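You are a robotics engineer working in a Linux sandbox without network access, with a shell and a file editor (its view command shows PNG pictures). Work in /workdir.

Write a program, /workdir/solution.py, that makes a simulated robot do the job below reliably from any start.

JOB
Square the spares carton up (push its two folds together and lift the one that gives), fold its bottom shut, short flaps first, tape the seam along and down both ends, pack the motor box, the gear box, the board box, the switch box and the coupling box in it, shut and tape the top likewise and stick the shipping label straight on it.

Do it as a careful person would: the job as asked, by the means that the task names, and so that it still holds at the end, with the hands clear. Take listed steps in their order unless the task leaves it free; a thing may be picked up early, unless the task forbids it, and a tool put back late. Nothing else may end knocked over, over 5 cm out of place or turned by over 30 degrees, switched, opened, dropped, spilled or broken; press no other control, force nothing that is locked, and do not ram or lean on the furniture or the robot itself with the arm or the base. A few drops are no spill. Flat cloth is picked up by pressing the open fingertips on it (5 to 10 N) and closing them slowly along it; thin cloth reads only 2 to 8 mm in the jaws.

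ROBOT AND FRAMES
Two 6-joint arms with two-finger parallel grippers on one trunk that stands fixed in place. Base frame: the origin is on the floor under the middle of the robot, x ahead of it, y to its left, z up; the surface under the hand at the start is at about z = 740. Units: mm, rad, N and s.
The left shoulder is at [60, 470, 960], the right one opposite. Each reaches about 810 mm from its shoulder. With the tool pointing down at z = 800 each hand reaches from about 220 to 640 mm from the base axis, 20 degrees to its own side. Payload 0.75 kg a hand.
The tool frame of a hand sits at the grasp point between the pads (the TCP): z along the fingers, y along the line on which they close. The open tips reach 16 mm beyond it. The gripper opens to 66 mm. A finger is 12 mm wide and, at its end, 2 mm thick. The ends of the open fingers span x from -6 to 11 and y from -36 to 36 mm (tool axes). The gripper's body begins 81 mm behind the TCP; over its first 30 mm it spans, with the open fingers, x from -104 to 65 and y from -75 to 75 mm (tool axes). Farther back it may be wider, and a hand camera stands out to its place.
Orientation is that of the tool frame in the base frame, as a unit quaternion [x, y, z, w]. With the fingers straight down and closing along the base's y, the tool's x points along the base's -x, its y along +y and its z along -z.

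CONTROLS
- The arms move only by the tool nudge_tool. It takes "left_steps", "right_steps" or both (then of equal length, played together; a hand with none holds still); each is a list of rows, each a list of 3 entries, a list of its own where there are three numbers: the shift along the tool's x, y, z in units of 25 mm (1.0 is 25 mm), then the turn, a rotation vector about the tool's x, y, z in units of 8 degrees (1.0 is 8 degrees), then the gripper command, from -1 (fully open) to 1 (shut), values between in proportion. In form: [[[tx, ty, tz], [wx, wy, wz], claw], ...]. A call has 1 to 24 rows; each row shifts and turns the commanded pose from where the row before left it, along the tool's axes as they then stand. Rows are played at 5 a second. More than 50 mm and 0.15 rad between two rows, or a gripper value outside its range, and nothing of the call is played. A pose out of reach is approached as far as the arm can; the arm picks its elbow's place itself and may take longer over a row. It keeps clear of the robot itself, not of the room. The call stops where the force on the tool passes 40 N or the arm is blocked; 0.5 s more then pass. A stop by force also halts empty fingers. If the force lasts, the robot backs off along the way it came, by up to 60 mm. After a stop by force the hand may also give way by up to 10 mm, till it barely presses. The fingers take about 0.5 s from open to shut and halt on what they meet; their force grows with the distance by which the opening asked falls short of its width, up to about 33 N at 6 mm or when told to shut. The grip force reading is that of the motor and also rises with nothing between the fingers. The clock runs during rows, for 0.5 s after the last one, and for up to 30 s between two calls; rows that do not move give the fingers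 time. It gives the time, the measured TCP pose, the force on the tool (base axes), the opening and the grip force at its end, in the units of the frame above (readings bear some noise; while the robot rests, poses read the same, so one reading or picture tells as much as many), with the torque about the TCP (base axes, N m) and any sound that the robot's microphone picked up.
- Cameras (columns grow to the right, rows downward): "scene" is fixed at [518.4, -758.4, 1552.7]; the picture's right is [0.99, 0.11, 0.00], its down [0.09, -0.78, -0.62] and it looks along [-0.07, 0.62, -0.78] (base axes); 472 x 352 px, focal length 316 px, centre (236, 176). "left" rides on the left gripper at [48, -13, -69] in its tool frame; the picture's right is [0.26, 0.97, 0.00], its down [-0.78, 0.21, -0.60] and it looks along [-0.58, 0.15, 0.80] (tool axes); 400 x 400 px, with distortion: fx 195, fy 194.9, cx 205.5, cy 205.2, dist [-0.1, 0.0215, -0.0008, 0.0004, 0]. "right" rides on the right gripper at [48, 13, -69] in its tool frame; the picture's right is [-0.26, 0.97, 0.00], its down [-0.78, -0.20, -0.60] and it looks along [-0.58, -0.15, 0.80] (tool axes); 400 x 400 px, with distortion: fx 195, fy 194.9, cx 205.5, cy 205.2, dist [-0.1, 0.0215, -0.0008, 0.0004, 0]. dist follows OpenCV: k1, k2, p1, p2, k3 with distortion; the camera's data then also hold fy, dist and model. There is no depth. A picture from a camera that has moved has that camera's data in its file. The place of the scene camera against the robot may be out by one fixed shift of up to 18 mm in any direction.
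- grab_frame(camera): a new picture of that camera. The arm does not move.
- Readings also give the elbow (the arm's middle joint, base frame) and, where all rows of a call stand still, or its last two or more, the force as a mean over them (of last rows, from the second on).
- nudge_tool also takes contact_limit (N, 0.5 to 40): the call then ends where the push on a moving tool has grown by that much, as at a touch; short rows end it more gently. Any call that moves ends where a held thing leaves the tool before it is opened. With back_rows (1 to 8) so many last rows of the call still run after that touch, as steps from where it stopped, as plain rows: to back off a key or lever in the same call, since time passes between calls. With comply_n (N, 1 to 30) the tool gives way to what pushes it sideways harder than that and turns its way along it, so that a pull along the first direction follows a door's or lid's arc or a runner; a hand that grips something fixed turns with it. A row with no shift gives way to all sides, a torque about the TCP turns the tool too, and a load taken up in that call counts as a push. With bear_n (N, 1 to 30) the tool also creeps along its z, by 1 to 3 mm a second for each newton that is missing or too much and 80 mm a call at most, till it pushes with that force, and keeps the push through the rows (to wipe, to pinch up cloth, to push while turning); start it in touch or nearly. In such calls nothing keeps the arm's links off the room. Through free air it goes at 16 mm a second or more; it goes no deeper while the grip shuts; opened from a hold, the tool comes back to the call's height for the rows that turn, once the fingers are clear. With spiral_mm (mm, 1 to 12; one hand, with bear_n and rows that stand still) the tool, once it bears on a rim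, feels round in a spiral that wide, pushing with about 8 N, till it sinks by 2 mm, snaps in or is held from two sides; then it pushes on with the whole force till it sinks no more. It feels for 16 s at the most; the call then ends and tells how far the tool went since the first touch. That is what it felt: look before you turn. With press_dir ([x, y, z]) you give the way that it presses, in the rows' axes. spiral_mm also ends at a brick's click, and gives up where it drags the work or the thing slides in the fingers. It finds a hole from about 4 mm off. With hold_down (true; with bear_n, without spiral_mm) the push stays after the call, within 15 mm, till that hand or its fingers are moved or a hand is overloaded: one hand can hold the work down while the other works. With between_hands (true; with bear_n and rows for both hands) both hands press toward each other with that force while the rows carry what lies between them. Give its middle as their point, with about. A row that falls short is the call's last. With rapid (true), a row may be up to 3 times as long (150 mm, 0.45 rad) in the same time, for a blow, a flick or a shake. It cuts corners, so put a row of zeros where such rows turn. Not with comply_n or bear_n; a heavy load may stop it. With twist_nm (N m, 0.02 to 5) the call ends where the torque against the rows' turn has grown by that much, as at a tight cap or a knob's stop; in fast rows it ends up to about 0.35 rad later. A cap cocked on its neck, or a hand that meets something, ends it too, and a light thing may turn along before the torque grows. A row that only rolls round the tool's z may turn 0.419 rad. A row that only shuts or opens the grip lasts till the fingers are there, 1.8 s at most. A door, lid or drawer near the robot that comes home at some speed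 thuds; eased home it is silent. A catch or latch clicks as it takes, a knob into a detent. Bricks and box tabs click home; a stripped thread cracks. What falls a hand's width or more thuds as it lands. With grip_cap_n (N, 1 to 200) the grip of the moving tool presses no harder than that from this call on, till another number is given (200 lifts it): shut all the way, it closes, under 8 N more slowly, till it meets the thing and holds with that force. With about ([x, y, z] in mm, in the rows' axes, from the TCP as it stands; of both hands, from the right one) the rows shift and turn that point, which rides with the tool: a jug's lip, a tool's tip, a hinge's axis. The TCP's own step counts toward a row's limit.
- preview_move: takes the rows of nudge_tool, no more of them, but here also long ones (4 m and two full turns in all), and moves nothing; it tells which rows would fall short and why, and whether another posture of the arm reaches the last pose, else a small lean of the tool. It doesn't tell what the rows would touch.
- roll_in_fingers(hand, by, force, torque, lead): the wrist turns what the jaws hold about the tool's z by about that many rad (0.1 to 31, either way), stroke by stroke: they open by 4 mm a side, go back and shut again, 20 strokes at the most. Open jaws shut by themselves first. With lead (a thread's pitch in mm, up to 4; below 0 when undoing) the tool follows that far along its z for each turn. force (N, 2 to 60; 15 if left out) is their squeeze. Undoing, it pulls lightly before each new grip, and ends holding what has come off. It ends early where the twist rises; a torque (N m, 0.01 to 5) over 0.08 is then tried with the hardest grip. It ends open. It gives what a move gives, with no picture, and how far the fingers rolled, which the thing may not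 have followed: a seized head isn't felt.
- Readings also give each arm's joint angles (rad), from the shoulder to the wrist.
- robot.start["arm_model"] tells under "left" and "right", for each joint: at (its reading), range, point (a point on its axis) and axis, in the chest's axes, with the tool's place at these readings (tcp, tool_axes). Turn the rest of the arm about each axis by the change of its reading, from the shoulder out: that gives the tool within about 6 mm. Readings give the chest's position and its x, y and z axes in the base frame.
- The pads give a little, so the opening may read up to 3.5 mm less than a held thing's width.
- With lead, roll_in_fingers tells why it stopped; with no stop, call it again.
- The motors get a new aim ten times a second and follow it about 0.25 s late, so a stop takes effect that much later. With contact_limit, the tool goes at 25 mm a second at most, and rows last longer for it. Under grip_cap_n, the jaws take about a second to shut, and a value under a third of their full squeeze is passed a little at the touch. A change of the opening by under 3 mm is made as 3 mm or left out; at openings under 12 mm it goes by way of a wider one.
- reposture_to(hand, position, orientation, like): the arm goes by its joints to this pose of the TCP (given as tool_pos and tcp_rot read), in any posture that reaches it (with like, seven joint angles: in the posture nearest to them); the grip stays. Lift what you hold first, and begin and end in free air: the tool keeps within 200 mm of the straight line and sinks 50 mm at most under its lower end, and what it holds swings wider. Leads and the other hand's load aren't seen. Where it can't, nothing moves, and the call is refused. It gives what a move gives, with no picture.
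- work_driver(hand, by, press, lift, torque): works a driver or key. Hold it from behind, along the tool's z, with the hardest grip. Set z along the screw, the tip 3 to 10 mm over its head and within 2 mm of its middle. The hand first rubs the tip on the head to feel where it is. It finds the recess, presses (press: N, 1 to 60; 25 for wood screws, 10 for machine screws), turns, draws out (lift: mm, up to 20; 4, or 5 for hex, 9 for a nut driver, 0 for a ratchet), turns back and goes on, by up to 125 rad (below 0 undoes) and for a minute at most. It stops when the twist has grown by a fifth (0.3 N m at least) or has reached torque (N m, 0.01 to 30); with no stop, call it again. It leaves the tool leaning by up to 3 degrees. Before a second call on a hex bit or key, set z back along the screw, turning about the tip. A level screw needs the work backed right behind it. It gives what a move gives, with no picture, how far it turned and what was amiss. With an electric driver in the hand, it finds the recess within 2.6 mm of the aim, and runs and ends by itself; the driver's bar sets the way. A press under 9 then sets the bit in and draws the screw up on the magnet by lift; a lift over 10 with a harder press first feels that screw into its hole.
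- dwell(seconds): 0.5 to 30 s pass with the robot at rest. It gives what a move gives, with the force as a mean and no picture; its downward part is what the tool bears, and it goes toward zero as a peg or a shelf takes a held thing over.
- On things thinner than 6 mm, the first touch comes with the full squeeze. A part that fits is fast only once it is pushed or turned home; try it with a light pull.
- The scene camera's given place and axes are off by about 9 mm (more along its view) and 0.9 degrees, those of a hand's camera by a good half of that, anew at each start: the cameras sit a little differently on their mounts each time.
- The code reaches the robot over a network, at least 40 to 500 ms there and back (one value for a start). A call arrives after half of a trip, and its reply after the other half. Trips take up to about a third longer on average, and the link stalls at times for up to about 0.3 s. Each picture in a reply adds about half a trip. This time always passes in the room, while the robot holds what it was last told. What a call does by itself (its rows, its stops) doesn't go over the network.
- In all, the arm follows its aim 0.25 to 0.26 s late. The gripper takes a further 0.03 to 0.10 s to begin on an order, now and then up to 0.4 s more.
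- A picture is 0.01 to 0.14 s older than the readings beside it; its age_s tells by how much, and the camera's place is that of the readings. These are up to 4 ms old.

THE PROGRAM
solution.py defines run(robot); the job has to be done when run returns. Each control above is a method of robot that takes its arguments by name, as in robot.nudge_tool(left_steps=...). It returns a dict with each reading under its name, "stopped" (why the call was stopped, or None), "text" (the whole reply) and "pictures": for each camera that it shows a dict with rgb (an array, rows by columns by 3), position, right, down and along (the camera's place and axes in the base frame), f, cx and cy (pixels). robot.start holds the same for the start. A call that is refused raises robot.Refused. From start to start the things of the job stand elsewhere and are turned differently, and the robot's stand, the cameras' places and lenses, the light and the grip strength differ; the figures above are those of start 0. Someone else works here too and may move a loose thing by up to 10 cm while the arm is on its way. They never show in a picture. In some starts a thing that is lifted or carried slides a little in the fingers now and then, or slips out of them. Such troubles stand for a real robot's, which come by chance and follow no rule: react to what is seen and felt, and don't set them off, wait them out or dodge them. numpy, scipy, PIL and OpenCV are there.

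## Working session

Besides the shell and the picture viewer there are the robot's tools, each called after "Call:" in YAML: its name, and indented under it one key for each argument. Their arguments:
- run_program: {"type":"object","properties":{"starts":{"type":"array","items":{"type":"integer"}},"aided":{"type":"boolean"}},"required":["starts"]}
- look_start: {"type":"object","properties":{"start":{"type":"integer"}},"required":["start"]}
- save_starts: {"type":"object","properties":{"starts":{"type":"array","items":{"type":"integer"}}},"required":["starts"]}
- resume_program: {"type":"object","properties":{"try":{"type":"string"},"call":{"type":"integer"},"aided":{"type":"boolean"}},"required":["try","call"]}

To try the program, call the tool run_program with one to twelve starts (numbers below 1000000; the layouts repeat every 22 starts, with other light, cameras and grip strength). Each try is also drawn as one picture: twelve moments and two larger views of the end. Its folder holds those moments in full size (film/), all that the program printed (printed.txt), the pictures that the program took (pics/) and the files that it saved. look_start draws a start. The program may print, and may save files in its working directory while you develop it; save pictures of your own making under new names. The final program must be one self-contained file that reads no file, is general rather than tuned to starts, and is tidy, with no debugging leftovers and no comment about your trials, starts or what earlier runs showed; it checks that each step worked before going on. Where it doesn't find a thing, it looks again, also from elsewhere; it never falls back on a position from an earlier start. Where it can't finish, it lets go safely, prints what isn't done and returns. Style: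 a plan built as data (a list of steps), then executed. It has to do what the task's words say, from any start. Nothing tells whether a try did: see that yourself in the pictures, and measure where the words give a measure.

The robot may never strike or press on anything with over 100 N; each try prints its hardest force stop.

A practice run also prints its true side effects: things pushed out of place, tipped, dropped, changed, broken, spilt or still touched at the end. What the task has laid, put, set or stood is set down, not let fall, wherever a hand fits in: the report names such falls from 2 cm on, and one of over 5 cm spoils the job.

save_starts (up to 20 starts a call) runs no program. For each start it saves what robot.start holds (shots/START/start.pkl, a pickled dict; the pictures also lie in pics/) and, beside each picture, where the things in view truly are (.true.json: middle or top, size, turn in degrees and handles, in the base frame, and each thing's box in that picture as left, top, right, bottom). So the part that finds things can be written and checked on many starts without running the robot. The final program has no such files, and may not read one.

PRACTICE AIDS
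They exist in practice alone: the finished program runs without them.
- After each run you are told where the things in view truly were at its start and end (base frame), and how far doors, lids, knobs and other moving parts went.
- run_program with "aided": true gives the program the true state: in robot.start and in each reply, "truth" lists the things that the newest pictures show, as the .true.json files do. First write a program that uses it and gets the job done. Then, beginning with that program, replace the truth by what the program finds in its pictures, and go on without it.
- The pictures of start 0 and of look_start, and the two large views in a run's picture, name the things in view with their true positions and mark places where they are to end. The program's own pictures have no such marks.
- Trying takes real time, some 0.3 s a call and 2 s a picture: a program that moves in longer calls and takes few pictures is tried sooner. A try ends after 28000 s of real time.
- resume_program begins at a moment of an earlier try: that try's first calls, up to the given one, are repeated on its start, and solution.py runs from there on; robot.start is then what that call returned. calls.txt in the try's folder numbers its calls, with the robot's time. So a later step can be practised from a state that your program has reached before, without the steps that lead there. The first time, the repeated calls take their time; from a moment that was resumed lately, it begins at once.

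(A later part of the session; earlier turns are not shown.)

```bash
cd /workdir; cat src/c_vision.py src/d_calibration.py src/e_survey.py
```

```text
# ------------------------------------------------------------------ vision

class View:
    """A picture freed of lens distortion, with its camera's pose and its colour measures."""

    def __init__(self, reply, camera):
        picture, self.camera = reply['pictures'][camera], camera
        self.joints = {hand: joints(reply, hand) for hand in HANDS}
        self.gaps = {hand: reply[f'{hand}_finger_gap'] for hand in HANDS}
        rgb = picture['rgb'].astype(np.float32)
        self.focal, self.middle = picture['f'], vec(picture['cx'], picture['cy']) - 0.5
        self.hidden = np.zeros(rgb.shape[:2], np.uint8)
        if picture.get('dist') is not None:
            lens = np.array([[self.focal, 0, self.middle[0]], [0, picture['fy'], self.middle[1]],
                             [0, 0, 1]])
            self.middle = vec(240, 240)
            ideal = np.array([[self.focal, 0, 240], [0, self.focal, 240], [0, 0, 1.0]])
            maps = cv2.initUndistortRectifyMap(lens, vec(*picture['dist']), None, ideal,
                                               (480, 480), cv2.CV_32FC1)
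            rgb = cv2.remap(rgb, *maps, cv2.INTER_LINEAR)
            self.hidden = cv2.remap(self.hidden, *maps, cv2.INTER_LINEAR, borderValue=255)
        axes = np.column_stack([picture['right'], picture['down'], picture['along']])
        self.pose = vec(*picture['position']), Rotation.from_matrix(axes).as_matrix()
        self.rgb, self.border, self.colours = rgb, self.hidden.copy(), {}
        red, green, blue = np.moveaxis(cv2.GaussianBlur(rgb, (0, 0), 0.6) + 6, 2, 0)
        self.red, self.blue, self.light = np.log(red / green), np.log(blue / green), green

    def project(self, points):
        local = (points - self.pose[0]) @ self.pose[1]
        pixels = self.middle + self.focal * local[..., :2] / np.maximum(local[..., 2:], 1)
        return np.clip(pixels, -5000, 5000)

    def sample(self, image, pixels, outside=0.0):
        return map_coordinates(image, [pixels[..., 1], pixels[..., 0]], float, 1, cval=outside)

    def stencil(self, pieces):
        """The window that convex pieces, given by their corners, show in, and their mask in it."""
        pixels = self.project(np.vstack(pieces))
        size = self.hidden.shape[::-1]
        low = np.clip(pixels.min(0), 0, np.subtract(size, 1)).astype(int)
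        high = np.clip(pixels.max(0) + 2, low + 1, size).astype(int)
        mask = np.zeros((high - low)[::-1], np.uint8)
        pixels, first = np.rint((pixels - low) * 16).astype(np.int32), 0
        for piece in pieces:
            cv2.fillConvexPoly(mask, cv2.convexHull(pixels[first:first + len(piece)]), 1, shift=4)
            first += len(piece)
        return np.s_[low[1]:high[1], low[0]:high[0]], mask

    def draw(self, pieces):
        picture = np.zeros_like(self.hidden)
        window, mask = self.stencil(pieces)
        picture[window] = mask
        return picture

    def hide_balls(self, balls, margin):
        depths = (balls[:, :3] - self.pose[0]) @ self.pose[1][:, 2]
        for pixel, depth, radius in zip(self.project(balls[:, :3]), depths, balls[:, 3] + margin):
            if depth > radius:
                size = radius * np.hypot(self.focal, norm(pixel - self.middle)) / depth
                cv2.circle(self.hidden, (int(pixel[0]), int(pixel[1])), int(size + 1), 255, -1)

    def hide_pieces(self, pieces, margin):
        self.hidden |= 255 * cv2.dilate(self.draw(pieces), np.ones((2 * margin + 1,) * 2))

    def colour(self, name):
        """How much each pixel has the named colour, from 0 to 1."""
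        if name not in self.colours:
            self.colours[name] = self.measure(name)
        return self.colours[name]

    def measure(self, name):
        red, blue = self.red, self.blue
        if name == 'brown':
            return ramp(red - blue, 0.14, 0.3) * ramp(red, -0.02, 0.08) * ramp(blue, -0.04, -0.14)
        if name == 'card':
            return self.colour('brown') * ramp(red - blue, 1.0, 0.85)
        if name == 'tape':
            return ramp(red - blue, 0.75, 0.9) * ramp(red, 0.2, 0.3) * ramp(blue, -0.3, -0.4)
        if name == 'yellow':
            return ramp(blue, -0.15, -0.3) * ramp(red, -0.12, -0.04) * ramp(red + blue / 3, 0.07, 0)
        if name == 'red':
            return ramp(red, 0.16, 0.32) * ramp(red + 2 * blue, -0.05, 0.1)
        teal = (red < -0.18) & (np.abs(blue - 0.02) < 0.14) & (self.hidden == 0)
        tint, level = (np.median(blue[teal]), np.median(self.light[teal])) if teal.any() else (0, 150)
        if name == 'table':
            return ramp(red, -0.08, -0.17) * ramp(np.abs(blue - tint), 0.15, 0.08)
        if name == 'blue':
            return ramp(blue - tint, 0.08, 0.17) * ramp(blue - red, 0.2, 0.35)
        if name == 'green':
            return ramp(blue - tint, -0.07, -0.15) * ramp(red, -0.1, -0.2)
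        if name == 'dark':
            return ramp(self.light / level, 0.75, 0.55) * ramp(np.hypot(red, blue), 0.35, 0.25)
        plain = ramp(np.hypot(red, blue), 0.22, 0.12)
        if name == 'pale':
            return plain * ramp(self.light / level, 0.4, 0.55)
        return plain * ramp(self.light / level, 0.85, 1.1)


@dataclass
class Sight:
    """A view with the evidence, pixel by pixel, for a thing and for its surroundings."""
    view: View
    inside: np.ndarray
    outside: np.ndarray

    @classmethod
    def of(cls, view, colour):
        inside = view.colour(colour)
        return cls(view, inside, 1 - inside)

    def __post_init__(self):
        self.evidence = ((self.inside - self.outside) * (self.view.hidden == 0)).astype(np.float32)

    def cover(self, pieces):
        """Pixels of the thing that the pieces cover, less those of its surroundings."""
        window, mask = self.view.stencil(pieces)
        return float((self.evidence[window] * mask).sum())

    def outline(self, pieces):
        """Points on the silhouette, as weights of the pieces' corners, and their normals."""
        view, first, weights, normals = self.view, 0, [], []
        pixels = view.project(np.vstack(pieces))
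        for piece in pieces:
            flat = pixels[first:first + len(piece)].astype(np.float32)
            hull = cv2.convexHull(flat, returnPoints=False)[:, 0] + first
            first += len(piece)
            for i, j in zip(hull, np.roll(hull, -1)):
                edge = pixels[j] - pixels[i]
                count = int(min(norm(edge) / 3 + 0.5, 150))
                if count:
                    rows = np.zeros((count, len(pixels)))
                    rows[:, j] = (np.arange(count) + 0.5) / count
                    rows[:, i] = 1 - rows[:, j]
                    weights.append(rows)
                    normals.append(np.tile(unit([edge[1], -edge[0]]), (count, 1)))
        if not weights:
            return np.zeros((0, len(pixels))), np.zeros((0, 2))
        weights, normals = np.vstack(weights), np.vstack(normals)
        points = weights @ pixels
        free = view.sample(view.draw(pieces), points + 2 * normals, 1) < 0.1
        for step in (-3, 3):
            free &= view.sample(view.hidden, points + step * normals, 1) == 0
        return weights[free], normals[free]

    def trace(self, pieces, reach):
        """Outline points with the picture's edge within reach pixels, and the count of all."""
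        view = self.view
        weights, normals = self.outline(pieces)
        points = weights @ view.project(np.vstack(pieces))
        steps = np.arange(-reach - 3, reach + 3.1, 0.5)
        lines = points[:, None] + steps[:, None] * normals[:, None]
        seen = view.sample(view.hidden, lines, 1) == 0
        inside, outside = (uniform_filter1d(view.sample(image, lines) * seen, 5)
                           for image in (self.inside, self.outside))
        merit = np.minimum(inside[:, 2:-10], outside[:, 10:-2])
        merit = np.minimum(merit, 0.8) + 0.2 * (inside[:, 4:-8] + outside[:, 8:-4])
        best = (merit - 0.3 * np.abs(steps[6:-6]) / reach).argmax(1)
        found = merit[np.arange(len(best)), best] > 0.7
        points = (points + steps[6 + best][:, None] * normals)[found]
        weights, normals, total = weights[found], normals[found], len(found)
        lines = points[:, None] + np.arange(-3, 3.1, 0.5)[:, None] * normals[:, None]
        colours = np.stack([view.sample(view.rgb[..., c], lines) for c in range(3)], -1)
        colours -= 0.85 * colours.mean(-1, keepdims=True)
        inner, outer = colours[:, :2].mean(1), colours[:, -2:].mean(1)
        contrast = (inner - outer) / (((inner - outer) ** 2).sum(1, keepdims=True) + 1)
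        share = np.einsum('nsc,nc->ns', colours[:, 2:-2] - outer[:, None], contrast)
        offsets = np.clip(share, 0, 1).sum(1) * 0.5 - 2.25
        return weights, normals, (points * normals).sum(1) + offsets, total


@dataclass
class Match:
    """Fitted values, with their information matrix and the outline points that agree."""
    values: np.ndarray
    information: np.ndarray
    agreeing: int
    total: int

    def good(self, share, count):
        return self.agreeing >= max(count, share * self.total)


def search(shape, guess, spread, sights, rounds=12, crowd=48):
    """Values near guess at which shape(values) covers most of the thing and least else."""
    random = np.random.default_rng(0)
    mean, scatter = np.zeros(len(guess)), np.eye(len(guess))
    for _ in range(rounds):
        tries = random.multivariate_normal(mean, scatter, crowd)
        shapes = [shape(guess + z * spread) for z in tries]
        merit = [sum(sight.cover(pieces) for sight in sights) - 2 * z @ z
                 for pieces, z in zip(shapes, tries)]
        best = tries[np.argsort(merit)[-crowd // 6:]]
        scatter = 0.3 * scatter + 0.7 * (best - mean).T @ (best - mean) / len(best)
        mean = best.mean(0)
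    return guess + mean * spread


def fit(shape, guess, spread, sights, reaches=(8, 4, 3, 2)):
    """Move the silhouette of shape(values) onto the edges in the pictures."""
    guess, spread = vec(*guess), vec(*spread)
    z = np.zeros(len(guess))
    for reach in reaches:
        traces = [sight.trace(shape(guess + z * spread), reach) for sight in sights]

        def errors(at):
            points = np.vstack(shape(guess + at * spread))
            return np.concatenate([(weights @ sight.view.project(points) * normals).sum(1) - aims
                                   for sight, (weights, normals, aims, _) in zip(sights, traces)])

        for scale in (reach, reach / 2, reach / 4, reach / 5):
            error = errors(z)
            slope = np.column_stack([(errors(z + dz) - error) * 1e3
                                     for dz in np.eye(len(z)) / 1e3])
            trusted = slope.T / (1 + (error / scale) ** 2)
            z = z - np.linalg.solve(trusted @ slope + np.eye(len(z)), trusted @ error + z)
    return Match(guess + z * spread, trusted @ slope / np.outer(spread, spread),
                 int((np.abs(errors(z)) < 1.2).sum()), sum(trace[3] for trace in traces))


def locate(shape, guess, spread, sights):
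    rough = search(shape, vec(*guess), vec(*spread), sights)
    return fit(shape, rough, spread, sights)


# ------------------------------------------------------------- calibration

JOINT_DOUBT = np.radians([1.2, 0.6, 0.6, 3.5, 2.0, 2.0])
MOUNT_DOUBT = vec(4, 4, 10, 0.008, 0.008, 0.008)
SCENE_DOUBT = vec(12, 12, 25, 0.014, 0.014, 0.014)
FLAT_OPENING = 2.0
FINGER_SHAPE = vec(-1.6, 8.3, 0, 2, -24.8, 21.4, 6.4, 29.4)


def fingers(gap):
    """Each finger's tapered end as eight corners in the tool frame."""
    s = FINGER_SHAPE
    ends = ((TIP, s[0:2], s[2:4]), (-48, s[4:6], s[6:8]))
    return [np.array([(x, side * (gap / 2 + y), z) for z, xs, ys in ends for x in xs for y in ys])
            for side in (-1, 1)]


def nudged(pose, change):
    """A pose shifted and turned in its own axes by six numbers."""
    return compose(pose, (change[:3], spin(change[3:])))


def flat_carton(values):
    return corners(Carton.lying(*values, FLAT_OPENING).blocks())


def find_camera(sight, pieces, spread, reaches):
    """The camera's pose from the outline of a thing whose place is taken as known."""
    start = sight.view.pose

    def shape(change):
        shift, axes = compose(start, invert(nudged(start, change)))
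        return [shift + piece @ axes.T for piece in pieces]

    match = fit(shape, np.zeros(6), spread, [sight], reaches)
    return nudged(start, match.values), match


def pose_gauge(pose, match, slop):
    """Function that gives a pose's weighted distance from a measured one."""
    scatter = np.linalg.inv(match.information + np.diag(vec(1, 1, 1, 1e5, 1e5, 1e5) / 1e6))
    weights = np.linalg.cholesky(np.linalg.inv(scatter + np.diag(slop ** 2))).T
    back = invert(pose)

    def gauge(other):
        shift, axes = compose(back, other)
        return weights @ np.r_[shift, cv2.Rodrigues(axes)[0][:, 0]]
    return gauge


class Calibration:
    """The errors of the joint readings and of the cameras' places."""

    def __init__(self, start):
        told = {name: View(start, name).pose for name in start['pictures']}
        self.told = {hand: compose(invert(forward(hand, joints(start, hand))), told[hand])
                     for hand in HANDS}
        self.told['scene'] = told['scene']
        self.adopt(np.zeros(30))

    def adopt(self, z):
        self.z = z
        self.offset = {hand: z[6 * i:6 * i + 6] * JOINT_DOUBT for i, hand in enumerate(HANDS)}
        self.mount = {hand: nudged(self.told[hand], z[12 + 6 * i:18 + 6 * i] * MOUNT_DOUBT)
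                      for i, hand in enumerate(HANDS)}
        self.scene = nudged(self.told['scene'], z[24:30] * SCENE_DOUBT)

    def camera(self, view):
        """The true pose of the camera that took a view."""
        if view.camera == 'scene':
            return self.scene
        hand = view.camera
        return compose(forward(hand, view.joints[hand] + self.offset[hand]), self.mount[hand])

    def place(self, view):
        """Give a view its camera's pose, and hide the arms in it."""
        view.pose, view.hidden, view.colours = self.camera(view), view.border.copy(), {}
        doubt = 1 if self.z.any() else 3
        for hand in HANDS:
            q, gap = view.joints[hand] + self.offset[hand], view.gaps[hand]
            if hand == view.camera:
                position, axes = forward(hand, q)
                pieces = [np.vstack([finger, finger[4:] - UP * 14]) for finger in fingers(gap)]
                view.hide_pieces([position + piece @ axes.T for piece in pieces], 5 * doubt)
            else:
                view.hide_balls(arm_balls(hand, q, hand_balls(hand, gap)), 5 * doubt)
        return view

    def finger_gauge(self, hand, views):
        """The hand camera's mount, from the fingers: they alone are colourless in every view."""
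        chroma = np.max([np.linalg.norm(np.diff(view.rgb), axis=2) for view in views], axis=0)
        merged = copy.copy(views[0])
        merged.rgb = np.dstack([np.minimum(chroma, 90), 0 * chroma, 0 * chroma])
        merged.pose, merged.hidden = self.told[hand], merged.border
        beyond = ramp(chroma, 14, 28)
        pose, match = find_camera(Sight(merged, 1 - beyond, beyond), fingers(merged.gaps[hand]),
                                  MOUNT_DOUBT, (28, 14, 7, 4, 2))
        if not match.good(0.3, 60):
            raise Failed(f'the {hand} camera does not see its fingers')
        return pose_gauge(pose, match, vec(0.3, 0.3, 0.3, 0.004, 0.004, 0.004))

    def solve(self, views, flat):
        """Fit all errors to views of the flat carton; gives the carton's x, y and yaw."""
        mounts = {hand: self.finger_gauge(hand, [view for view in views if view.camera == hand])
                  for hand in HANDS}
        for reaches in ((36, 18, 9, 4, 3), (10, 5, 3, 2), (4, 2)):
            gauges = []
            for view in views:
                view.pose = self.camera(view)
                pose, match = find_camera(Sight.of(view, 'card'), flat_carton(flat),
                                          vec(25, 25, 25, 0.08, 0.08, 0.08), reaches)
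                slop = vec(1, 1, 1, 0.002, 0.002, 0.002) * (0.1 if view.camera == 'scene' else 1)
                if match.good(0.4, 40):
                    gauges.append((view, pose_gauge(pose, match, slop)))
            assumed = vec(*flat[:2], 0), yawed(flat[2])

            def errors(z):
                self.adopt(z[:30])
                x, y, yaw = flat + z[30:]
                back = compose(assumed, invert((vec(x, y, 0), yawed(yaw))))
                seen = [gauge(compose(back, self.camera(view))) for view, gauge in gauges]
                seen += [mounts[hand](self.mount[hand]) for hand in HANDS]
                return np.concatenate([e / (1 + e @ e / 30) ** 0.25 for e in seen]
                                      + [z[:30], z[30:] / 30])

            z = least_squares(errors, np.r_[self.z, 0, 0, 0], method='lm', xtol=1e-3, ftol=1e-4).x
            self.adopt(z[:30])
            flat = flat + z[30:]
        used = [view.camera for view, _ in gauges]
        if min(used.count(hand) for hand in HANDS) < 3 or 'scene' not in used:
            raise Failed('too few clear views of the flat carton')
        return flat


# ------------------------------------------------------------------ survey

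CELL = 5.0
GRID = np.stack(np.meshgrid(np.arange(150, 900, CELL), np.arange(-1200, 700, CELL),
                            indexing='ij'), axis=-1)


def top_view(views, colour, height):
    """Map of how much a colour is seen at each GRID cell, at a height over the table."""
    total, weight = np.zeros(GRID.shape[:2]), np.full(GRID.shape[:2], 0.02)
    for view in views:
        rays = vec(*GRID[0, 0], TABLE + height) - view.pose[0]
        lens = np.array([[view.focal, 0, view.middle[0]], [0, view.focal, view.middle[1]],
                         [0, 0, 1]])
        warp = lens @ view.pose[1].T @ np.column_stack([(0, CELL, 0), (CELL, 0, 0), rays])
        shown, seen = (cv2.warpPerspective(image.astype(np.float32), warp, GRID.shape[1::-1],
                                           flags=cv2.INTER_LINEAR | cv2.WARP_INVERSE_MAP)
                       for image in (view.hidden == 0, view.colour(colour)))
        x, y = GRID[:, :1, 0] - view.pose[0][0], GRID[:1, :, 1] - view.pose[0][1]
        distance = np.sqrt(x * x + y * y + rays[2] ** 2)
        ahead = view.pose[1][0, 2] * x + view.pose[1][1, 2] * y + view.pose[1][2, 2] * rays[2] > 0
        trust = np.maximum(-rays[2] / distance - 0.25, 0) * 500 / distance * (shown > 0.99) * ahead
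        total += trust * seen
        weight += trust
    return total / weight


def smooth(chart, width):
    return cv2.GaussianBlur(chart, (0, 0), width / CELL / 3)


def peak(chart):
    index = np.unravel_index(chart.argmax(), chart.shape)
    return GRID[index], chart[index]


def cells_near(blocks, distance):
    """Mask of the cells within a distance of the blocks' footprints."""
    mask = np.ones(GRID.shape[:2], np.uint8)
    for points in corners(blocks):
        cells = np.rint((points[:, :2] - GRID[0, 0]) / CELL).astype(np.int32)
        cv2.fillConvexPoly(mask, cv2.convexHull(cells[:, ::-1].copy()), 0)
    return cv2.distanceTransform(mask, cv2.DIST_L2, 5) * CELL <= distance


def cell_value(chart, points):
    index = (np.asarray(points)[..., :2] - GRID[0, 0]) / CELL
    return map_coordinates(chart, np.moveaxis(np.atleast_2d(index), -1, 0), float, 1)


def largest_patch(mask):
    _, labels, stats, _ = cv2.connectedComponentsWithStats(mask.astype(np.uint8))
    return labels == 1 + stats[1:, cv2.CC_STAT_AREA].argmax() if mask.any() else mask


def table_depth(bare):
    """How far each cell lies inside the table's edge (below 0: outside it)."""
    patch = cv2.morphologyEx((bare > 0.55).astype(np.uint8), cv2.MORPH_OPEN, np.ones((8, 8)))
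    if patch.sum() * CELL ** 2 < 1e5:
        raise Failed('the table is not in view')
    top = np.zeros(patch.shape, np.uint8)
    cv2.fillConvexPoly(top, cv2.convexHull(cv2.findNonZero(patch)), 1)
    return (cv2.distanceTransform(top, cv2.DIST_L2, 5)
            - cv2.distanceTransform(1 - top, cv2.DIST_L2, 5)) * CELL


def best_views(views, point, count):
    """The views that show a point unhidden, from nearest and from most steeply above."""
    def merit(view):
        ray = view.pose[0] - point
        around = view.project(point + 35 * np.array([heading(a) for a in range(0, 360, 45)]))
        shown = (view.sample(view.hidden, around, 1) == 0).mean()
        return shown ** 3 * view.focal * ray[2] / (ray @ ray)
    return [view for view in sorted(views, key=merit, reverse=True)[:count] if merit(view) > 0.03]


def find_flat_carton(views):
    patch = largest_patch((top_view(views, 'card', 10) > 0.5) & (GRID[..., 0] < 720))
    if patch.sum() * CELL ** 2 < 2e4:
        raise Failed('no flat carton in view')
    guess = np.r_[GRID[patch].mean(0) + (0, WIDTH / 2), 90]
    match = locate(flat_carton, guess, (45, 45, 18), [Sight.of(view, 'card') for view in views])
    if not match.good(0.4, 40):
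        raise Failed('the flat carton does not show clearly')
    return match.values


def find_gun(views, allowed):
    """The lying tape gun's x, y and yaw, or None."""
    red = top_view(views, 'red', 50) * allowed
    ring = smooth(top_view(views, 'tape', 50), 130)
    hub, strength = peak(smooth(red, 60) * ring)
    views = best_views(views, vec(*hub, TABLE + 50), 2)
    if strength < 0.03 or not views:
        return None
    yaw = max(range(0, 360, 5), key=lambda a: cell_value(
        red, [hub - heading(a + 10)[:2] * r for r in range(80, 190, 10)]).sum())
    guess = np.r_[hub - (yawed(yaw) @ ROLL)[:2], yaw]
    match = locate(lambda v: gun_red_parts(gun_lying(*v)), guess, (10, 10, 6),
                   [Sight.of(view, 'red') for view in views])
    return match.values if match.good(0.5, 30) else None


def find_label(views, allowed):
    """The label's x, y and yaw on its feeder, or None."""
    dark = top_view(views, 'dark', 65) * allowed
    centre, strength = peak(smooth(top_view(views, 'white', FEEDER_SIZE[2]) * allowed, 70)
                            * smooth(dark, 150))
    views = best_views(views, vec(*centre, TABLE + FEEDER_SIZE[2]), 2)
    if strength < 0.03 or not views:
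        return None
    match = locate(lambda v: [corners(label_block(*v))], np.r_[centre, 0], (10, 10, 20),
                   [Sight.of(view, 'white') for view in views])
    return match.values if match.good(0.5, 25) else None


def find_leaflet(views, bare):
    """A block round the leaflet that stands at the back of the table, in a list."""
    white = (smooth(top_view(views, 'white', 0), 90) > 0.3) & (bare < 0.15) & (GRID[..., 0] > 550)
    patch = largest_patch(cv2.morphologyEx(white.astype(np.uint8), cv2.MORPH_OPEN, np.ones((9, 9))))
    if patch.sum() * CELL ** 2 < 1.5e4:
        return []
    centre, size, angle = cv2.minAreaRect(GRID[patch].astype(np.float32))
    return [box_block(size + (270,), *centre, angle)]


def box_sight(view, colour):
    other = np.max([view.colour(name) for name in ('table', 'card', 'blue', 'yellow', 'green', 'red')
                    if name != colour], axis=0)
    inside = np.maximum(view.colour(colour), view.colour('pale') * (1 - other))
    inside = cv2.morphologyEx(inside, cv2.MORPH_CLOSE, np.ones((5, 5)))
    return Sight(view, inside, 1 - inside)


def find_box(name, views, allowed, any_way_up=False):
    """A box's block, or None."""
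    colour, size = BOXES[name]
    chart = smooth(top_view(views, colour, size[2] * 0.8) * allowed, 40)
    chart *= ramp(smooth(top_view(views, 'table', size[2] / 2), 25), 0.7, 0.1)
    chart *= ramp(smooth(top_view(views, 'table', 0), 200), 0, 0.35)
    sizes = [size] + any_way_up * [(size[0], size[2], size[1]), (size[1], size[2], size[0])]
    for _ in range(3):
        centre, strength = peak(chart)
        near = best_views(views, vec(*centre, TABLE + size[2]), 2)
        if strength < 0.15 or not near:
            return None
        sights, found = [box_sight(view, colour) for view in near], []
        for s in sizes:
            match = locate(lambda v: [corners(box_block(s, *v))], np.r_[centre, 0], (9, 9, 60),
                           sights)
            if match.good(0.55, 18):
                found.append((match.agreeing / match.total, box_block(s, *match.values)))
        if found:
            return max(found, key=lambda f: f[0])[1]
        chart[np.linalg.norm(GRID - centre, axis=2) < 45] = 0
    return None
```

```bash
cd /workdir; cat src/f_arms.py src/g_bench.py src/h_prepare.py
```

```text
# ------------------------------------------------------------------ motion

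ROWS, ROW_SHIFT, ROW_TURN = 24, 49.5, 0.149
STIFFNESS = vec(70, 160, 240, 45, 40, 25)
STRAIGHT_WRIST = 0.25
TRAVEL_ROOM = 22.0
TABLE_TOP = block(vec(700, -200, TABLE - 50), np.eye(3), (1000, 2200, 100))
NOTHING = np.zeros((0, 4))


def joint_path(hand, route):
    """Postures along a route of postures, at most one row apart."""
    path = [route[0]]
    for a, b in zip(route, route[1:]):
        position, axes = forward(hand, np.linspace(a, b, 13))
        shift = np.linalg.norm(np.diff(position, axis=0), axis=1).max()
        twist = np.linalg.norm(np.diff(axes, axis=0), axis=(1, 2)).max() / np.sqrt(2)
        count = int(np.ceil(max(12 * shift / 46, 12 * twist / 0.14, np.abs(b - a).max() / 0.2)))
        path += list(np.linspace(a, b, count + 1)[1:])


def routes(start, goal, random):
    """Routes between two postures: the straight one, ever higher ones, then ones that swerve."""
    lift = vec(0, -1, 0, 0, 0, 0)
    for a, b in sorted(itertools.product((0, 0.12, 0.25, 0.45), repeat=2), key=sum):
        yield [start, start + lift * a, goal + lift * b, goal]
    for width in np.linspace(0.3, 1.5, 250):
        a, b, c = random.uniform(0, 0.4, 3)
        via = (start + goal) / 2 + lift * c + random.normal(size=6) * width * vec(3, 2, 3, 5, 4, 5) / 10
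        via = np.clip(via, LOWEST + vec(1, 1, 4, 1, 1, 1) / 7, HIGHEST - vec(1, 1, 4, 1, 1, 1) / 7)
        yield [start, start + lift * a, via, goal + lift * b, goal]


class Arm:
    """One arm's aim, what it holds, and the commands that get it there despite sag and friction."""

    def __init__(self, hand, aim):
        self.hand, self.aim, self.gap = hand, aim, OPEN
        self.sense, self.bias = np.zeros(6), np.zeros(6)
        self.command, self.command_known = forward(hand, aim), False
        self.held, self.load = NOTHING, (np.zeros(3), 0.0)

    @property
    def pose(self):
        return forward(self.hand, self.aim)

    @property
    def flipped(self):
        return self.aim[4] < 0

    def balls(self, postures, gap):
        return arm_balls(self.hand, postures, np.vstack([self.held, hand_balls(self.hand, gap)]))

    def order(self, q, offset):
        """Take q as the aim; gives the joint angles to command for it."""
        self.sense = np.clip(self.sense + (q - self.aim) / 0.004, -1, 1)
        self.aim = q
        position, axes, elbow, wrist, _ = links(self.hand, q)
        own = weight_torque(self.hand, q, [(0.3 * SHOULDER[self.hand] + 0.7 * elbow, 0.8, 2),
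                                           ((elbow + wrist) / 2, 0.75, 3),
                                           (wrist + axes[:, 2] * 75, 0.85, 6)])
        load = weight_torque(self.hand, q, [(position + axes @ self.load[0], self.load[1], 6)])
        sag = own * vec(0, 0.0023, 0.002, 0, 0, 0) + load / STIFFNESS
        friction = vec(0.0047, 0.004 + 0.0014 * abs(own[1]), 0.011, 0.004, 0.0025, 0.006)
        command = q - offset - sag - self.bias + friction * self.sense
        command[2] = max(command[2], CRANK + 0.2)
        return command

    def row(self, q, gap, offset):
        """The row of nudge_tool that leads toward a posture and an opening."""
        shift, axes = compose(invert(self.command), forward(self.hand, self.order(q, offset)))
        shift, twist = (np.round(step * limit / max(limit, norm(step)), 6)
                        for step, limit in ((shift, ROW_SHIFT), (spin_of(axes), ROW_TURN)))
        self.command, self.gap = compose(self.command, (shift, spin(twist))), gap
        return [(shift / 25).tolist(), (twist / np.radians(8)).tolist(), float(1 - 2 * gap / OPEN)]


class Rig:
    """The robot in true coordinates. A waypoint is (position, axes, opening of the fingers)."""

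    def __init__(self, robot):
        self.robot, self.reading = robot, robot.start
        self.calibration = Calibration(robot.start)
        self.arms = {hand: Arm(hand, joints(robot.start, hand)) for hand in HANDS}
        self.things = {'table': [TABLE_TOP], 'platform': [PLATFORM]}
        self.random = np.random.default_rng(1)

    def posture(self, hand):
        return joints(self.reading, hand) + self.calibration.offset[hand]

    def pose(self, hand):
        return forward(hand, self.posture(hand))

    def gap(self, hand):
        return self.reading[f'{hand}_finger_gap']

    def lag(self, hand):
        """How far the tool is from where it should be."""
        return self.pose(hand)[0] - self.arms[hand].pose[0]

    def look(self, camera):
        self.reading = {**self.reading, **self.robot.grab_frame(camera=camera)}
        return self.calibration.place(View(self.reading, camera))

    def call(self, control, hands, **arguments):
        """Use a control that moves; after a stop, the arms carry on from where they are."""
        try:
            self.reading = getattr(self.robot, control)(**arguments)
            trouble = self.reading['stopped']
            if not trouble and 'out of reach' in self.reading['text']:
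                trouble = 'a pose was out of reach'
        except self.robot.Refused as refusal:
            trouble = f'refused: {refusal}'
        if trouble:
            for hand in hands:
                arm = self.arms[hand]
                arm.aim, arm.sense, arm.bias = self.posture(hand), np.zeros(6), np.zeros(6)
                arm.command, arm.command_known = forward(hand, joints(self.reading, hand)), False
            raise (Slipped if 'left the tool' in trouble else Failed)(trouble)

    def play(self, stages, **options):
        """Run each hand through its list of (posture, opening), one row for each."""
        for first in range(0, min(map(len, stages.values())), ROWS):
            rows = {f'{hand}_steps': [self.arms[hand].row(q, gap, self.calibration.offset[hand])
                                      for q, gap in stage[first:first + ROWS]]
                    for hand, stage in stages.items()}
            self.call('nudge_tool', stages, **rows, **options)

    def reposture(self, hand, q):
        arm = self.arms[hand]
        command = arm.order(q, self.calibration.offset[hand])
        arm.command, arm.command_known = forward(hand, command), True
        self.call('reposture_to', [hand], hand=hand, position=arm.command[0].tolist(),
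                  orientation=Rotation.from_matrix(arm.command[1]).as_quat().tolist(),
                  like=np.insert(command * MIRROR[hand], 2, 0).tolist())

    def together(self, paths, stride=36.0, swing=0.12, **options):
        """Straight moves through each hand's waypoints, at most stride mm and swing rad a row."""
        paths = {hand: [self.arms[hand].pose] + list(points) for hand, points in paths.items()}
        counts = np.max([[step_count(a, b, stride, swing) for a, b in zip(points, points[1:])]
                         for points in paths.values()], axis=0)
        stages = {}
        for hand, points in paths.items():
            flipped = self.arms[hand].flipped
            if follow(hand, points, flipped)[1] < -0.1:
                raise Failed(f'the {hand} arm cannot follow its way')
            stages[hand] = [(inverse(hand, pose, flipped)[0], b[2])
                            for a, b, count in zip(points, points[1:], counts)
                            for pose in blend(a, b, count)]
        self.play(stages, **options)

    def move(self, hand, points, stride=36.0, swing=0.12, **options):
        self.together({hand: points}, stride, swing, **options)

    def shift(self, hand, shift, stride=36.0):
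        arm = self.arms[hand]
        self.move(hand, [(arm.pose[0] + shift, arm.pose[1], arm.gap)], stride)

    def grip(self, hand, gap, **options):
        self.play({hand: [(self.arms[hand].aim, gap)] * 2}, **options)

    def settle(self, hand):
        """In free air, take out what is left of the arm's error."""
        arm = self.arms[hand]
        aim, arm.aim = arm.aim, self.posture(hand)
        arm.bias = arm.bias + arm.aim - aim
        self.play({hand: [(aim, arm.gap)] * 2})

    def room(self, hand, postures, gap, touching=(), without=()):
        """The arm's clearance in each posture; fingers and load may be touching some things."""
        arm, other = self.arms[hand], self.arms[OTHER[hand]]
        balls = arm.balls(postures, gap)
        room = np.full(balls.shape[:-1], 200.0)
        if 'arm' not in without:
            room = room_to_balls(balls, other.balls(other.aim, other.gap))
        tool = np.s_[..., :-len(FOREARM_BALLS) - len(UPPER_ARM_BALLS)]
        room[tool] = np.minimum(room, room_to_balls(balls, np.array([[*SHOULDER[hand], 110]])))[tool]
        for first, names in ((0, set(self.things) - set(touching)),
                             (len(arm.held) + FINGER_BALLS, set(self.things) & set(touching))):
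            blocks = [part for name in names - set(without) for part in self.things[name]]
            if blocks:
                room[..., first:] = np.minimum(room[..., first:],
                                               room_to_blocks(balls[..., first:, :], blocks))
        return room.min(-1)

    def path_through(self, hand, points, flips):
        """Postures through the waypoints with the handier of the wrist's two ways, and the slack."""
        return max((follow(hand, points, flipped) for flipped in flips),
                   key=lambda way: min(way[1], 0.15)
                   - np.abs(way[0][0] - self.arms[hand].aim).sum() / 200)

    def ease(self, hand, points, touching=(), without=('arm',), flips=(False, True)):
        """The margin, in mm, by which an arm can follow waypoints clear of everything."""
        path, slack = self.path_through(hand, points, flips)
        if slack < 0:
            return slack * 50 - 100
        gap = max(point[2] for point in points)
        return min(slack * 100, self.room(hand, path, gap, touching, without).min())

    def route(self, hand, goal, gap):
        start = self.arms[hand].aim
        ends = np.array([start, goal])
        room_at_ends = self.room(hand, ends, gap)
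        for route in routes(start, goal, self.random):
            path = joint_path(hand, route)
            away = np.abs(path[:, None] - ends).max(2)
            need = np.minimum(TRAVEL_ROOM, (room_at_ends - 2 + 40 * away).min(1))
            if (self.room(hand, path, gap) >= need).all() and (path > LOWEST).all():
                return path
        raise Failed(f'no free way for the {hand} arm')

    def travel(self, hand, goal, gap):
        """Go to a posture by a free way; rows cannot straighten the wrist, so repostures do that."""
        arm = self.arms[hand]
        path, arm.bias, stage = self.route(hand, goal, gap), np.zeros(6), []
        if not arm.command_known:
            self.reposture(hand, arm.aim)
        bent = np.abs(path[:, 4]) > STRAIGHT_WRIST
        bent[[0, -1]] = True
        for i in np.flatnonzero(bent)[1:]:
            if bent[i - 1] and path[i - 1, 4] * path[i, 4] > 0:
                stage.append((path[i], gap))
            else:
                self.play({hand: stage})
                self.reposture(hand, path[i])
                stage = []
        self.play({hand: stage + [(goal, gap)]})

    def enter(self, hand, points, flips=(False, True)):
        """Go to the first of the waypoints, in a posture from which the others can be followed."""
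        path, slack = self.path_through(hand, points, flips)
        if slack < 0:
            raise Failed(f'out of the {hand} arm\'s reach')
        self.travel(hand, path[0], points[0][2])


# --------------------------------------------------------------- the bench

UNSEEN = [block(vec(600, -200, TABLE + 40), np.eye(3), (800, 2200, 80)),
          block(vec(880, -400, TABLE + 140), np.eye(3), (400, 900, 280))]


def looking(hand, eye, target, roll=0.0):
    """Waypoint with the hand's camera at eye and the target seen clear of the fingers."""
    axes = axes_zx(target - eye, SHOULDER[hand] - eye - UP * 300) @ turn(2, roll)
    axes = axes @ turn(1, 0.44) @ turn(0, -CAMERA[hand][1] / 83)
    return eye - axes @ CAMERA[hand], axes, OPEN


def shade(balls, eye, points):
    """The share of the points that the balls hide from an eye."""
    rays, offsets = points - eye, balls[:, :3] - eye
    along = offsets @ (rays / np.linalg.norm(rays, axis=1, keepdims=True)).T
    return ((offsets ** 2).sum(1)[:, None] - along ** 2 < (balls[:, 3:] + 12) ** 2).any(0).mean()


def nearer_hand(point):
    return min(HANDS, key=lambda hand: norm(point[:2] - SHOULDER[hand][:2]))


class Bench(Rig):
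    """The robot together with what it has seen of the things on the table."""

    def __init__(self, robot):
        super().__init__(robot)
        self.things['unseen'] = UNSEEN
        self.carton = self.gun = self.gun_home = self.label = self.site = None
        self.depth = self.clear = None
        self.packed = []

    def put_carton(self, carton):
        self.carton, self.things['carton'] = carton, list(carton.blocks())

    def put_gun(self, place):
        self.gun, self.things['gun'] = place, gun_blocks(gun_lying(*place))

    def put_label(self, place):
        self.label, self.things['feeder'] = place, [feeder_block(*place), label_block(*place)]

    def loose(self, without=()):
        """The blocks of what stands on the table."""
        return [part for name, blocks in self.things.items() for part in blocks
                if name not in ('table', 'platform', 'unseen', *without)]

    def rest(self, hand):
        """Move an arm aside, to where it hides little of the carton from the scene camera."""
        arm, side = self.arms[hand], np.sign(SHOULDER[hand][1])
        points = (corners(self.things['carton']).reshape(-1, 3) if self.carton
                  else np.insert(GRID[30:90:10, 120:240:10].reshape(-1, 2), 2, TABLE, axis=1))
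        postures = [vec(side * waist, -0.45, 1.9, 0, 1.2, 0) for waist in (-0.1, 0.25, 0.6, 0.95)]
        eye = self.calibration.scene[0]
        goal = min(postures, key=lambda q: shade(arm.balls(q, OPEN), eye, points) + side * q[0] / 30)
        if np.abs(goal - arm.aim).max() > 0.15:
            self.travel(hand, goal, OPEN)

    def make_way(self, hand, points):
        """Send the other arm aside if it is near where this one is to go."""
        path = self.path_through(hand, points, (False, True))[0]
        if self.room(hand, path, OPEN, without=self.things).min() < 70:
            self.rest(OTHER[hand])

    def peek(self, target, height=300.0, hand=None, toward=None):
        """A hand camera's view of a point from above."""
        hand = hand or nearer_hand(target)
        toward = unit((SHOULDER[hand] - target) * (1, 1, 0)) if toward is None else toward
        for back, higher in itertools.product(range(80, 600, 60), (0, 60)):
            point = looking(hand, target + UP * (height + higher) + toward * back, target)
            if self.ease(hand, [point], flips=(False,)) > 15:
                self.make_way(hand, [point])
                self.enter(hand, [point], (False,))
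                return self.look(hand)
        raise Failed('no place to look from')

    def sight_of(self, view, name, colour):
        """The evidence for a thing in a view, with all other known things hidden."""
        others = self.loose([name] + self.packed)
        if others:
            view.hide_pieces(list(corners(others)), 2)
        return Sight.of(view, colour)

    def see_carton(self, make, guess, spread, free_hands=HANDS):
        """Find the carton as make(values); where the view is poor, look again and from elsewhere."""
        guess, spread, views = vec(*guess), vec(*spread), []
        for attempt in range(3):
            if attempt == 1:
                for hand in free_hands:
                    self.rest(hand)
            if attempt == 2:
                views = [self.peek(make(guess).centre, 260, hand) for hand in free_hands[-1:]]
            sights = [self.sight_of(view, 'carton', 'brown')
                      for view in views + [self.look('scene')]]
            wider = spread * np.where(np.arange(len(spread)) < 3, 1 + attempt, 1)
            match = locate(lambda v: corners(make(v).blocks()), guess, wider, sights)
            doubt = np.diag(np.linalg.inv(match.information + np.diag(wider ** -2))) ** 0.5
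            if match.good(0.7, 45) and doubt[:3].max() < 1.2:
                self.put_carton(make(match.values))
                return match.values
        raise Failed('the carton does not show where or as it should be')

    def see_box(self, name, views, reach):
        """Look for a box in the views, within reach of where it was; True if it is found."""
        allowed = (self.depth > 0) & ~cells_near(self.loose([name]), 3)
        if self.gun is not None:
            allowed &= ~cells_near(gun_blocks(gun_lying(*self.gun)), 30)
        if name in self.things:
            allowed &= cells_near(self.things[name], reach)
        found = find_box(name, views, allowed, any_way_up=reach > 200)
        if found is not None:
            self.things[name] = [found]
        return found is not None


# ------------------------------------------------------ steps: preparation

def varied_postures(bench, hand, target, count):
    """Postures that all show the target to the hand's camera, yet differ in every joint."""
    toward, choices = bearing(SHOULDER[hand] - target), []
    for _ in range(600):
        yaw, dip, distance, roll = bench.random.uniform((-75, 35, 290, -2.2), (75, 80, 480, 2.2))
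        point = looking(hand, target + heading(toward + yaw, -dip) * distance, target, roll)
        path, slack = follow(hand, [point], bench.random.random() < 0.4)
        if slack > 0.2 and bench.room(hand, path, OPEN).min() > 35:
            choices.append(path[0])
    chosen = [bench.arms[hand].aim]
    for _ in range(count):
        def merit(q):
            differences = np.abs(np.array(chosen) - q) * vec(2, 1, 1, 1, 1.5, 0.8)
            novelty = np.linalg.norm(differences[1:], axis=1).min(initial=1.8)
            return novelty - 0.5 * np.abs(q - chosen[-1]).max()
        chosen.append(max(choices, key=merit))
    return chosen[1:]


def calibrate(bench):
    """Learn the errors of the joints and cameras from several views of the flat carton."""
    for hand in HANDS:
        bench.rest(hand)
    try:
        flat = find_flat_carton([bench.look('scene')])
    except Failed:
        flat = find_flat_carton([bench.peek(vec(450, -330, TABLE), 350), bench.look('scene')])
        bench.rest('right')
    bench.put_carton(Carton.lying(*flat, FLAT_OPENING))
    views = []
    for hand in HANDS:
        for q in varied_postures(bench, hand, bench.carton.centre, 5):
            bench.travel(hand, q, OPEN)
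            views.append(bench.look(hand))
        bench.rest(hand)
    views.append(bench.look('scene'))
    if norm((find_flat_carton(views[-1:]) - flat) * (1, 1, 3)) > 8:
        raise Failed('the carton was moved meanwhile')
    calibration = copy.copy(bench.calibration)
    flat = calibration.solve(views, flat)
    for hand, arm in bench.arms.items():
        arm.aim = arm.aim + calibration.offset[hand] - bench.calibration.offset[hand]
    bench.calibration = calibration
    bench.put_carton(Carton.lying(*flat, FLAT_OPENING))


def survey(bench):
    """Find the table's edges, the tape gun, the label and the boxes."""
    y, views = bench.carton.centre[1], [bench.look('scene')]
    targets = {'right': [(450, y - 560), (520, y - 250)], 'left': [(560, y + 250), (480, 170)]}
    for spread in (0, 90):
        for hand, places in targets.items():
            for place in places:
                target = vec(*(place + bench.random.uniform(-spread, spread, 2)), TABLE)
                views.append(bench.peek(target, hand=hand))
            bench.rest(hand)
        missing = take_stock(bench, views)
        if not missing:
            del bench.things['unseen']
            return
    raise Failed('not found: ' + ', '.join(missing))


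def take_stock(bench, views):
    """Enter what the views show into the bench; gives the names of what they do not show."""
    for name in ('gun', 'feeder', *BOXES):
        bench.things.pop(name, None)
    bare = top_view(views, 'table', 0)
    bench.depth, bench.things['leaflet'] = table_depth(bare), find_leaflet(views, bare)
    gun = find_gun(views, bench.depth > 0)
    if gun is not None:
        bench.put_gun(gun)
    label = find_label(views, (bench.depth > 10) & ~cells_near(bench.loose(), 0))
    if label is not None:
        bench.put_label(label)
    for name in BOXES:
        bench.see_box(name, views, 0)
    bench.clear = (bench.depth > 0) & ((smooth(bare, 30) > 0.5) | cells_near(bench.loose(), 45))
    return [name for name in ('gun', 'feeder', *BOXES) if name not in bench.things]
```

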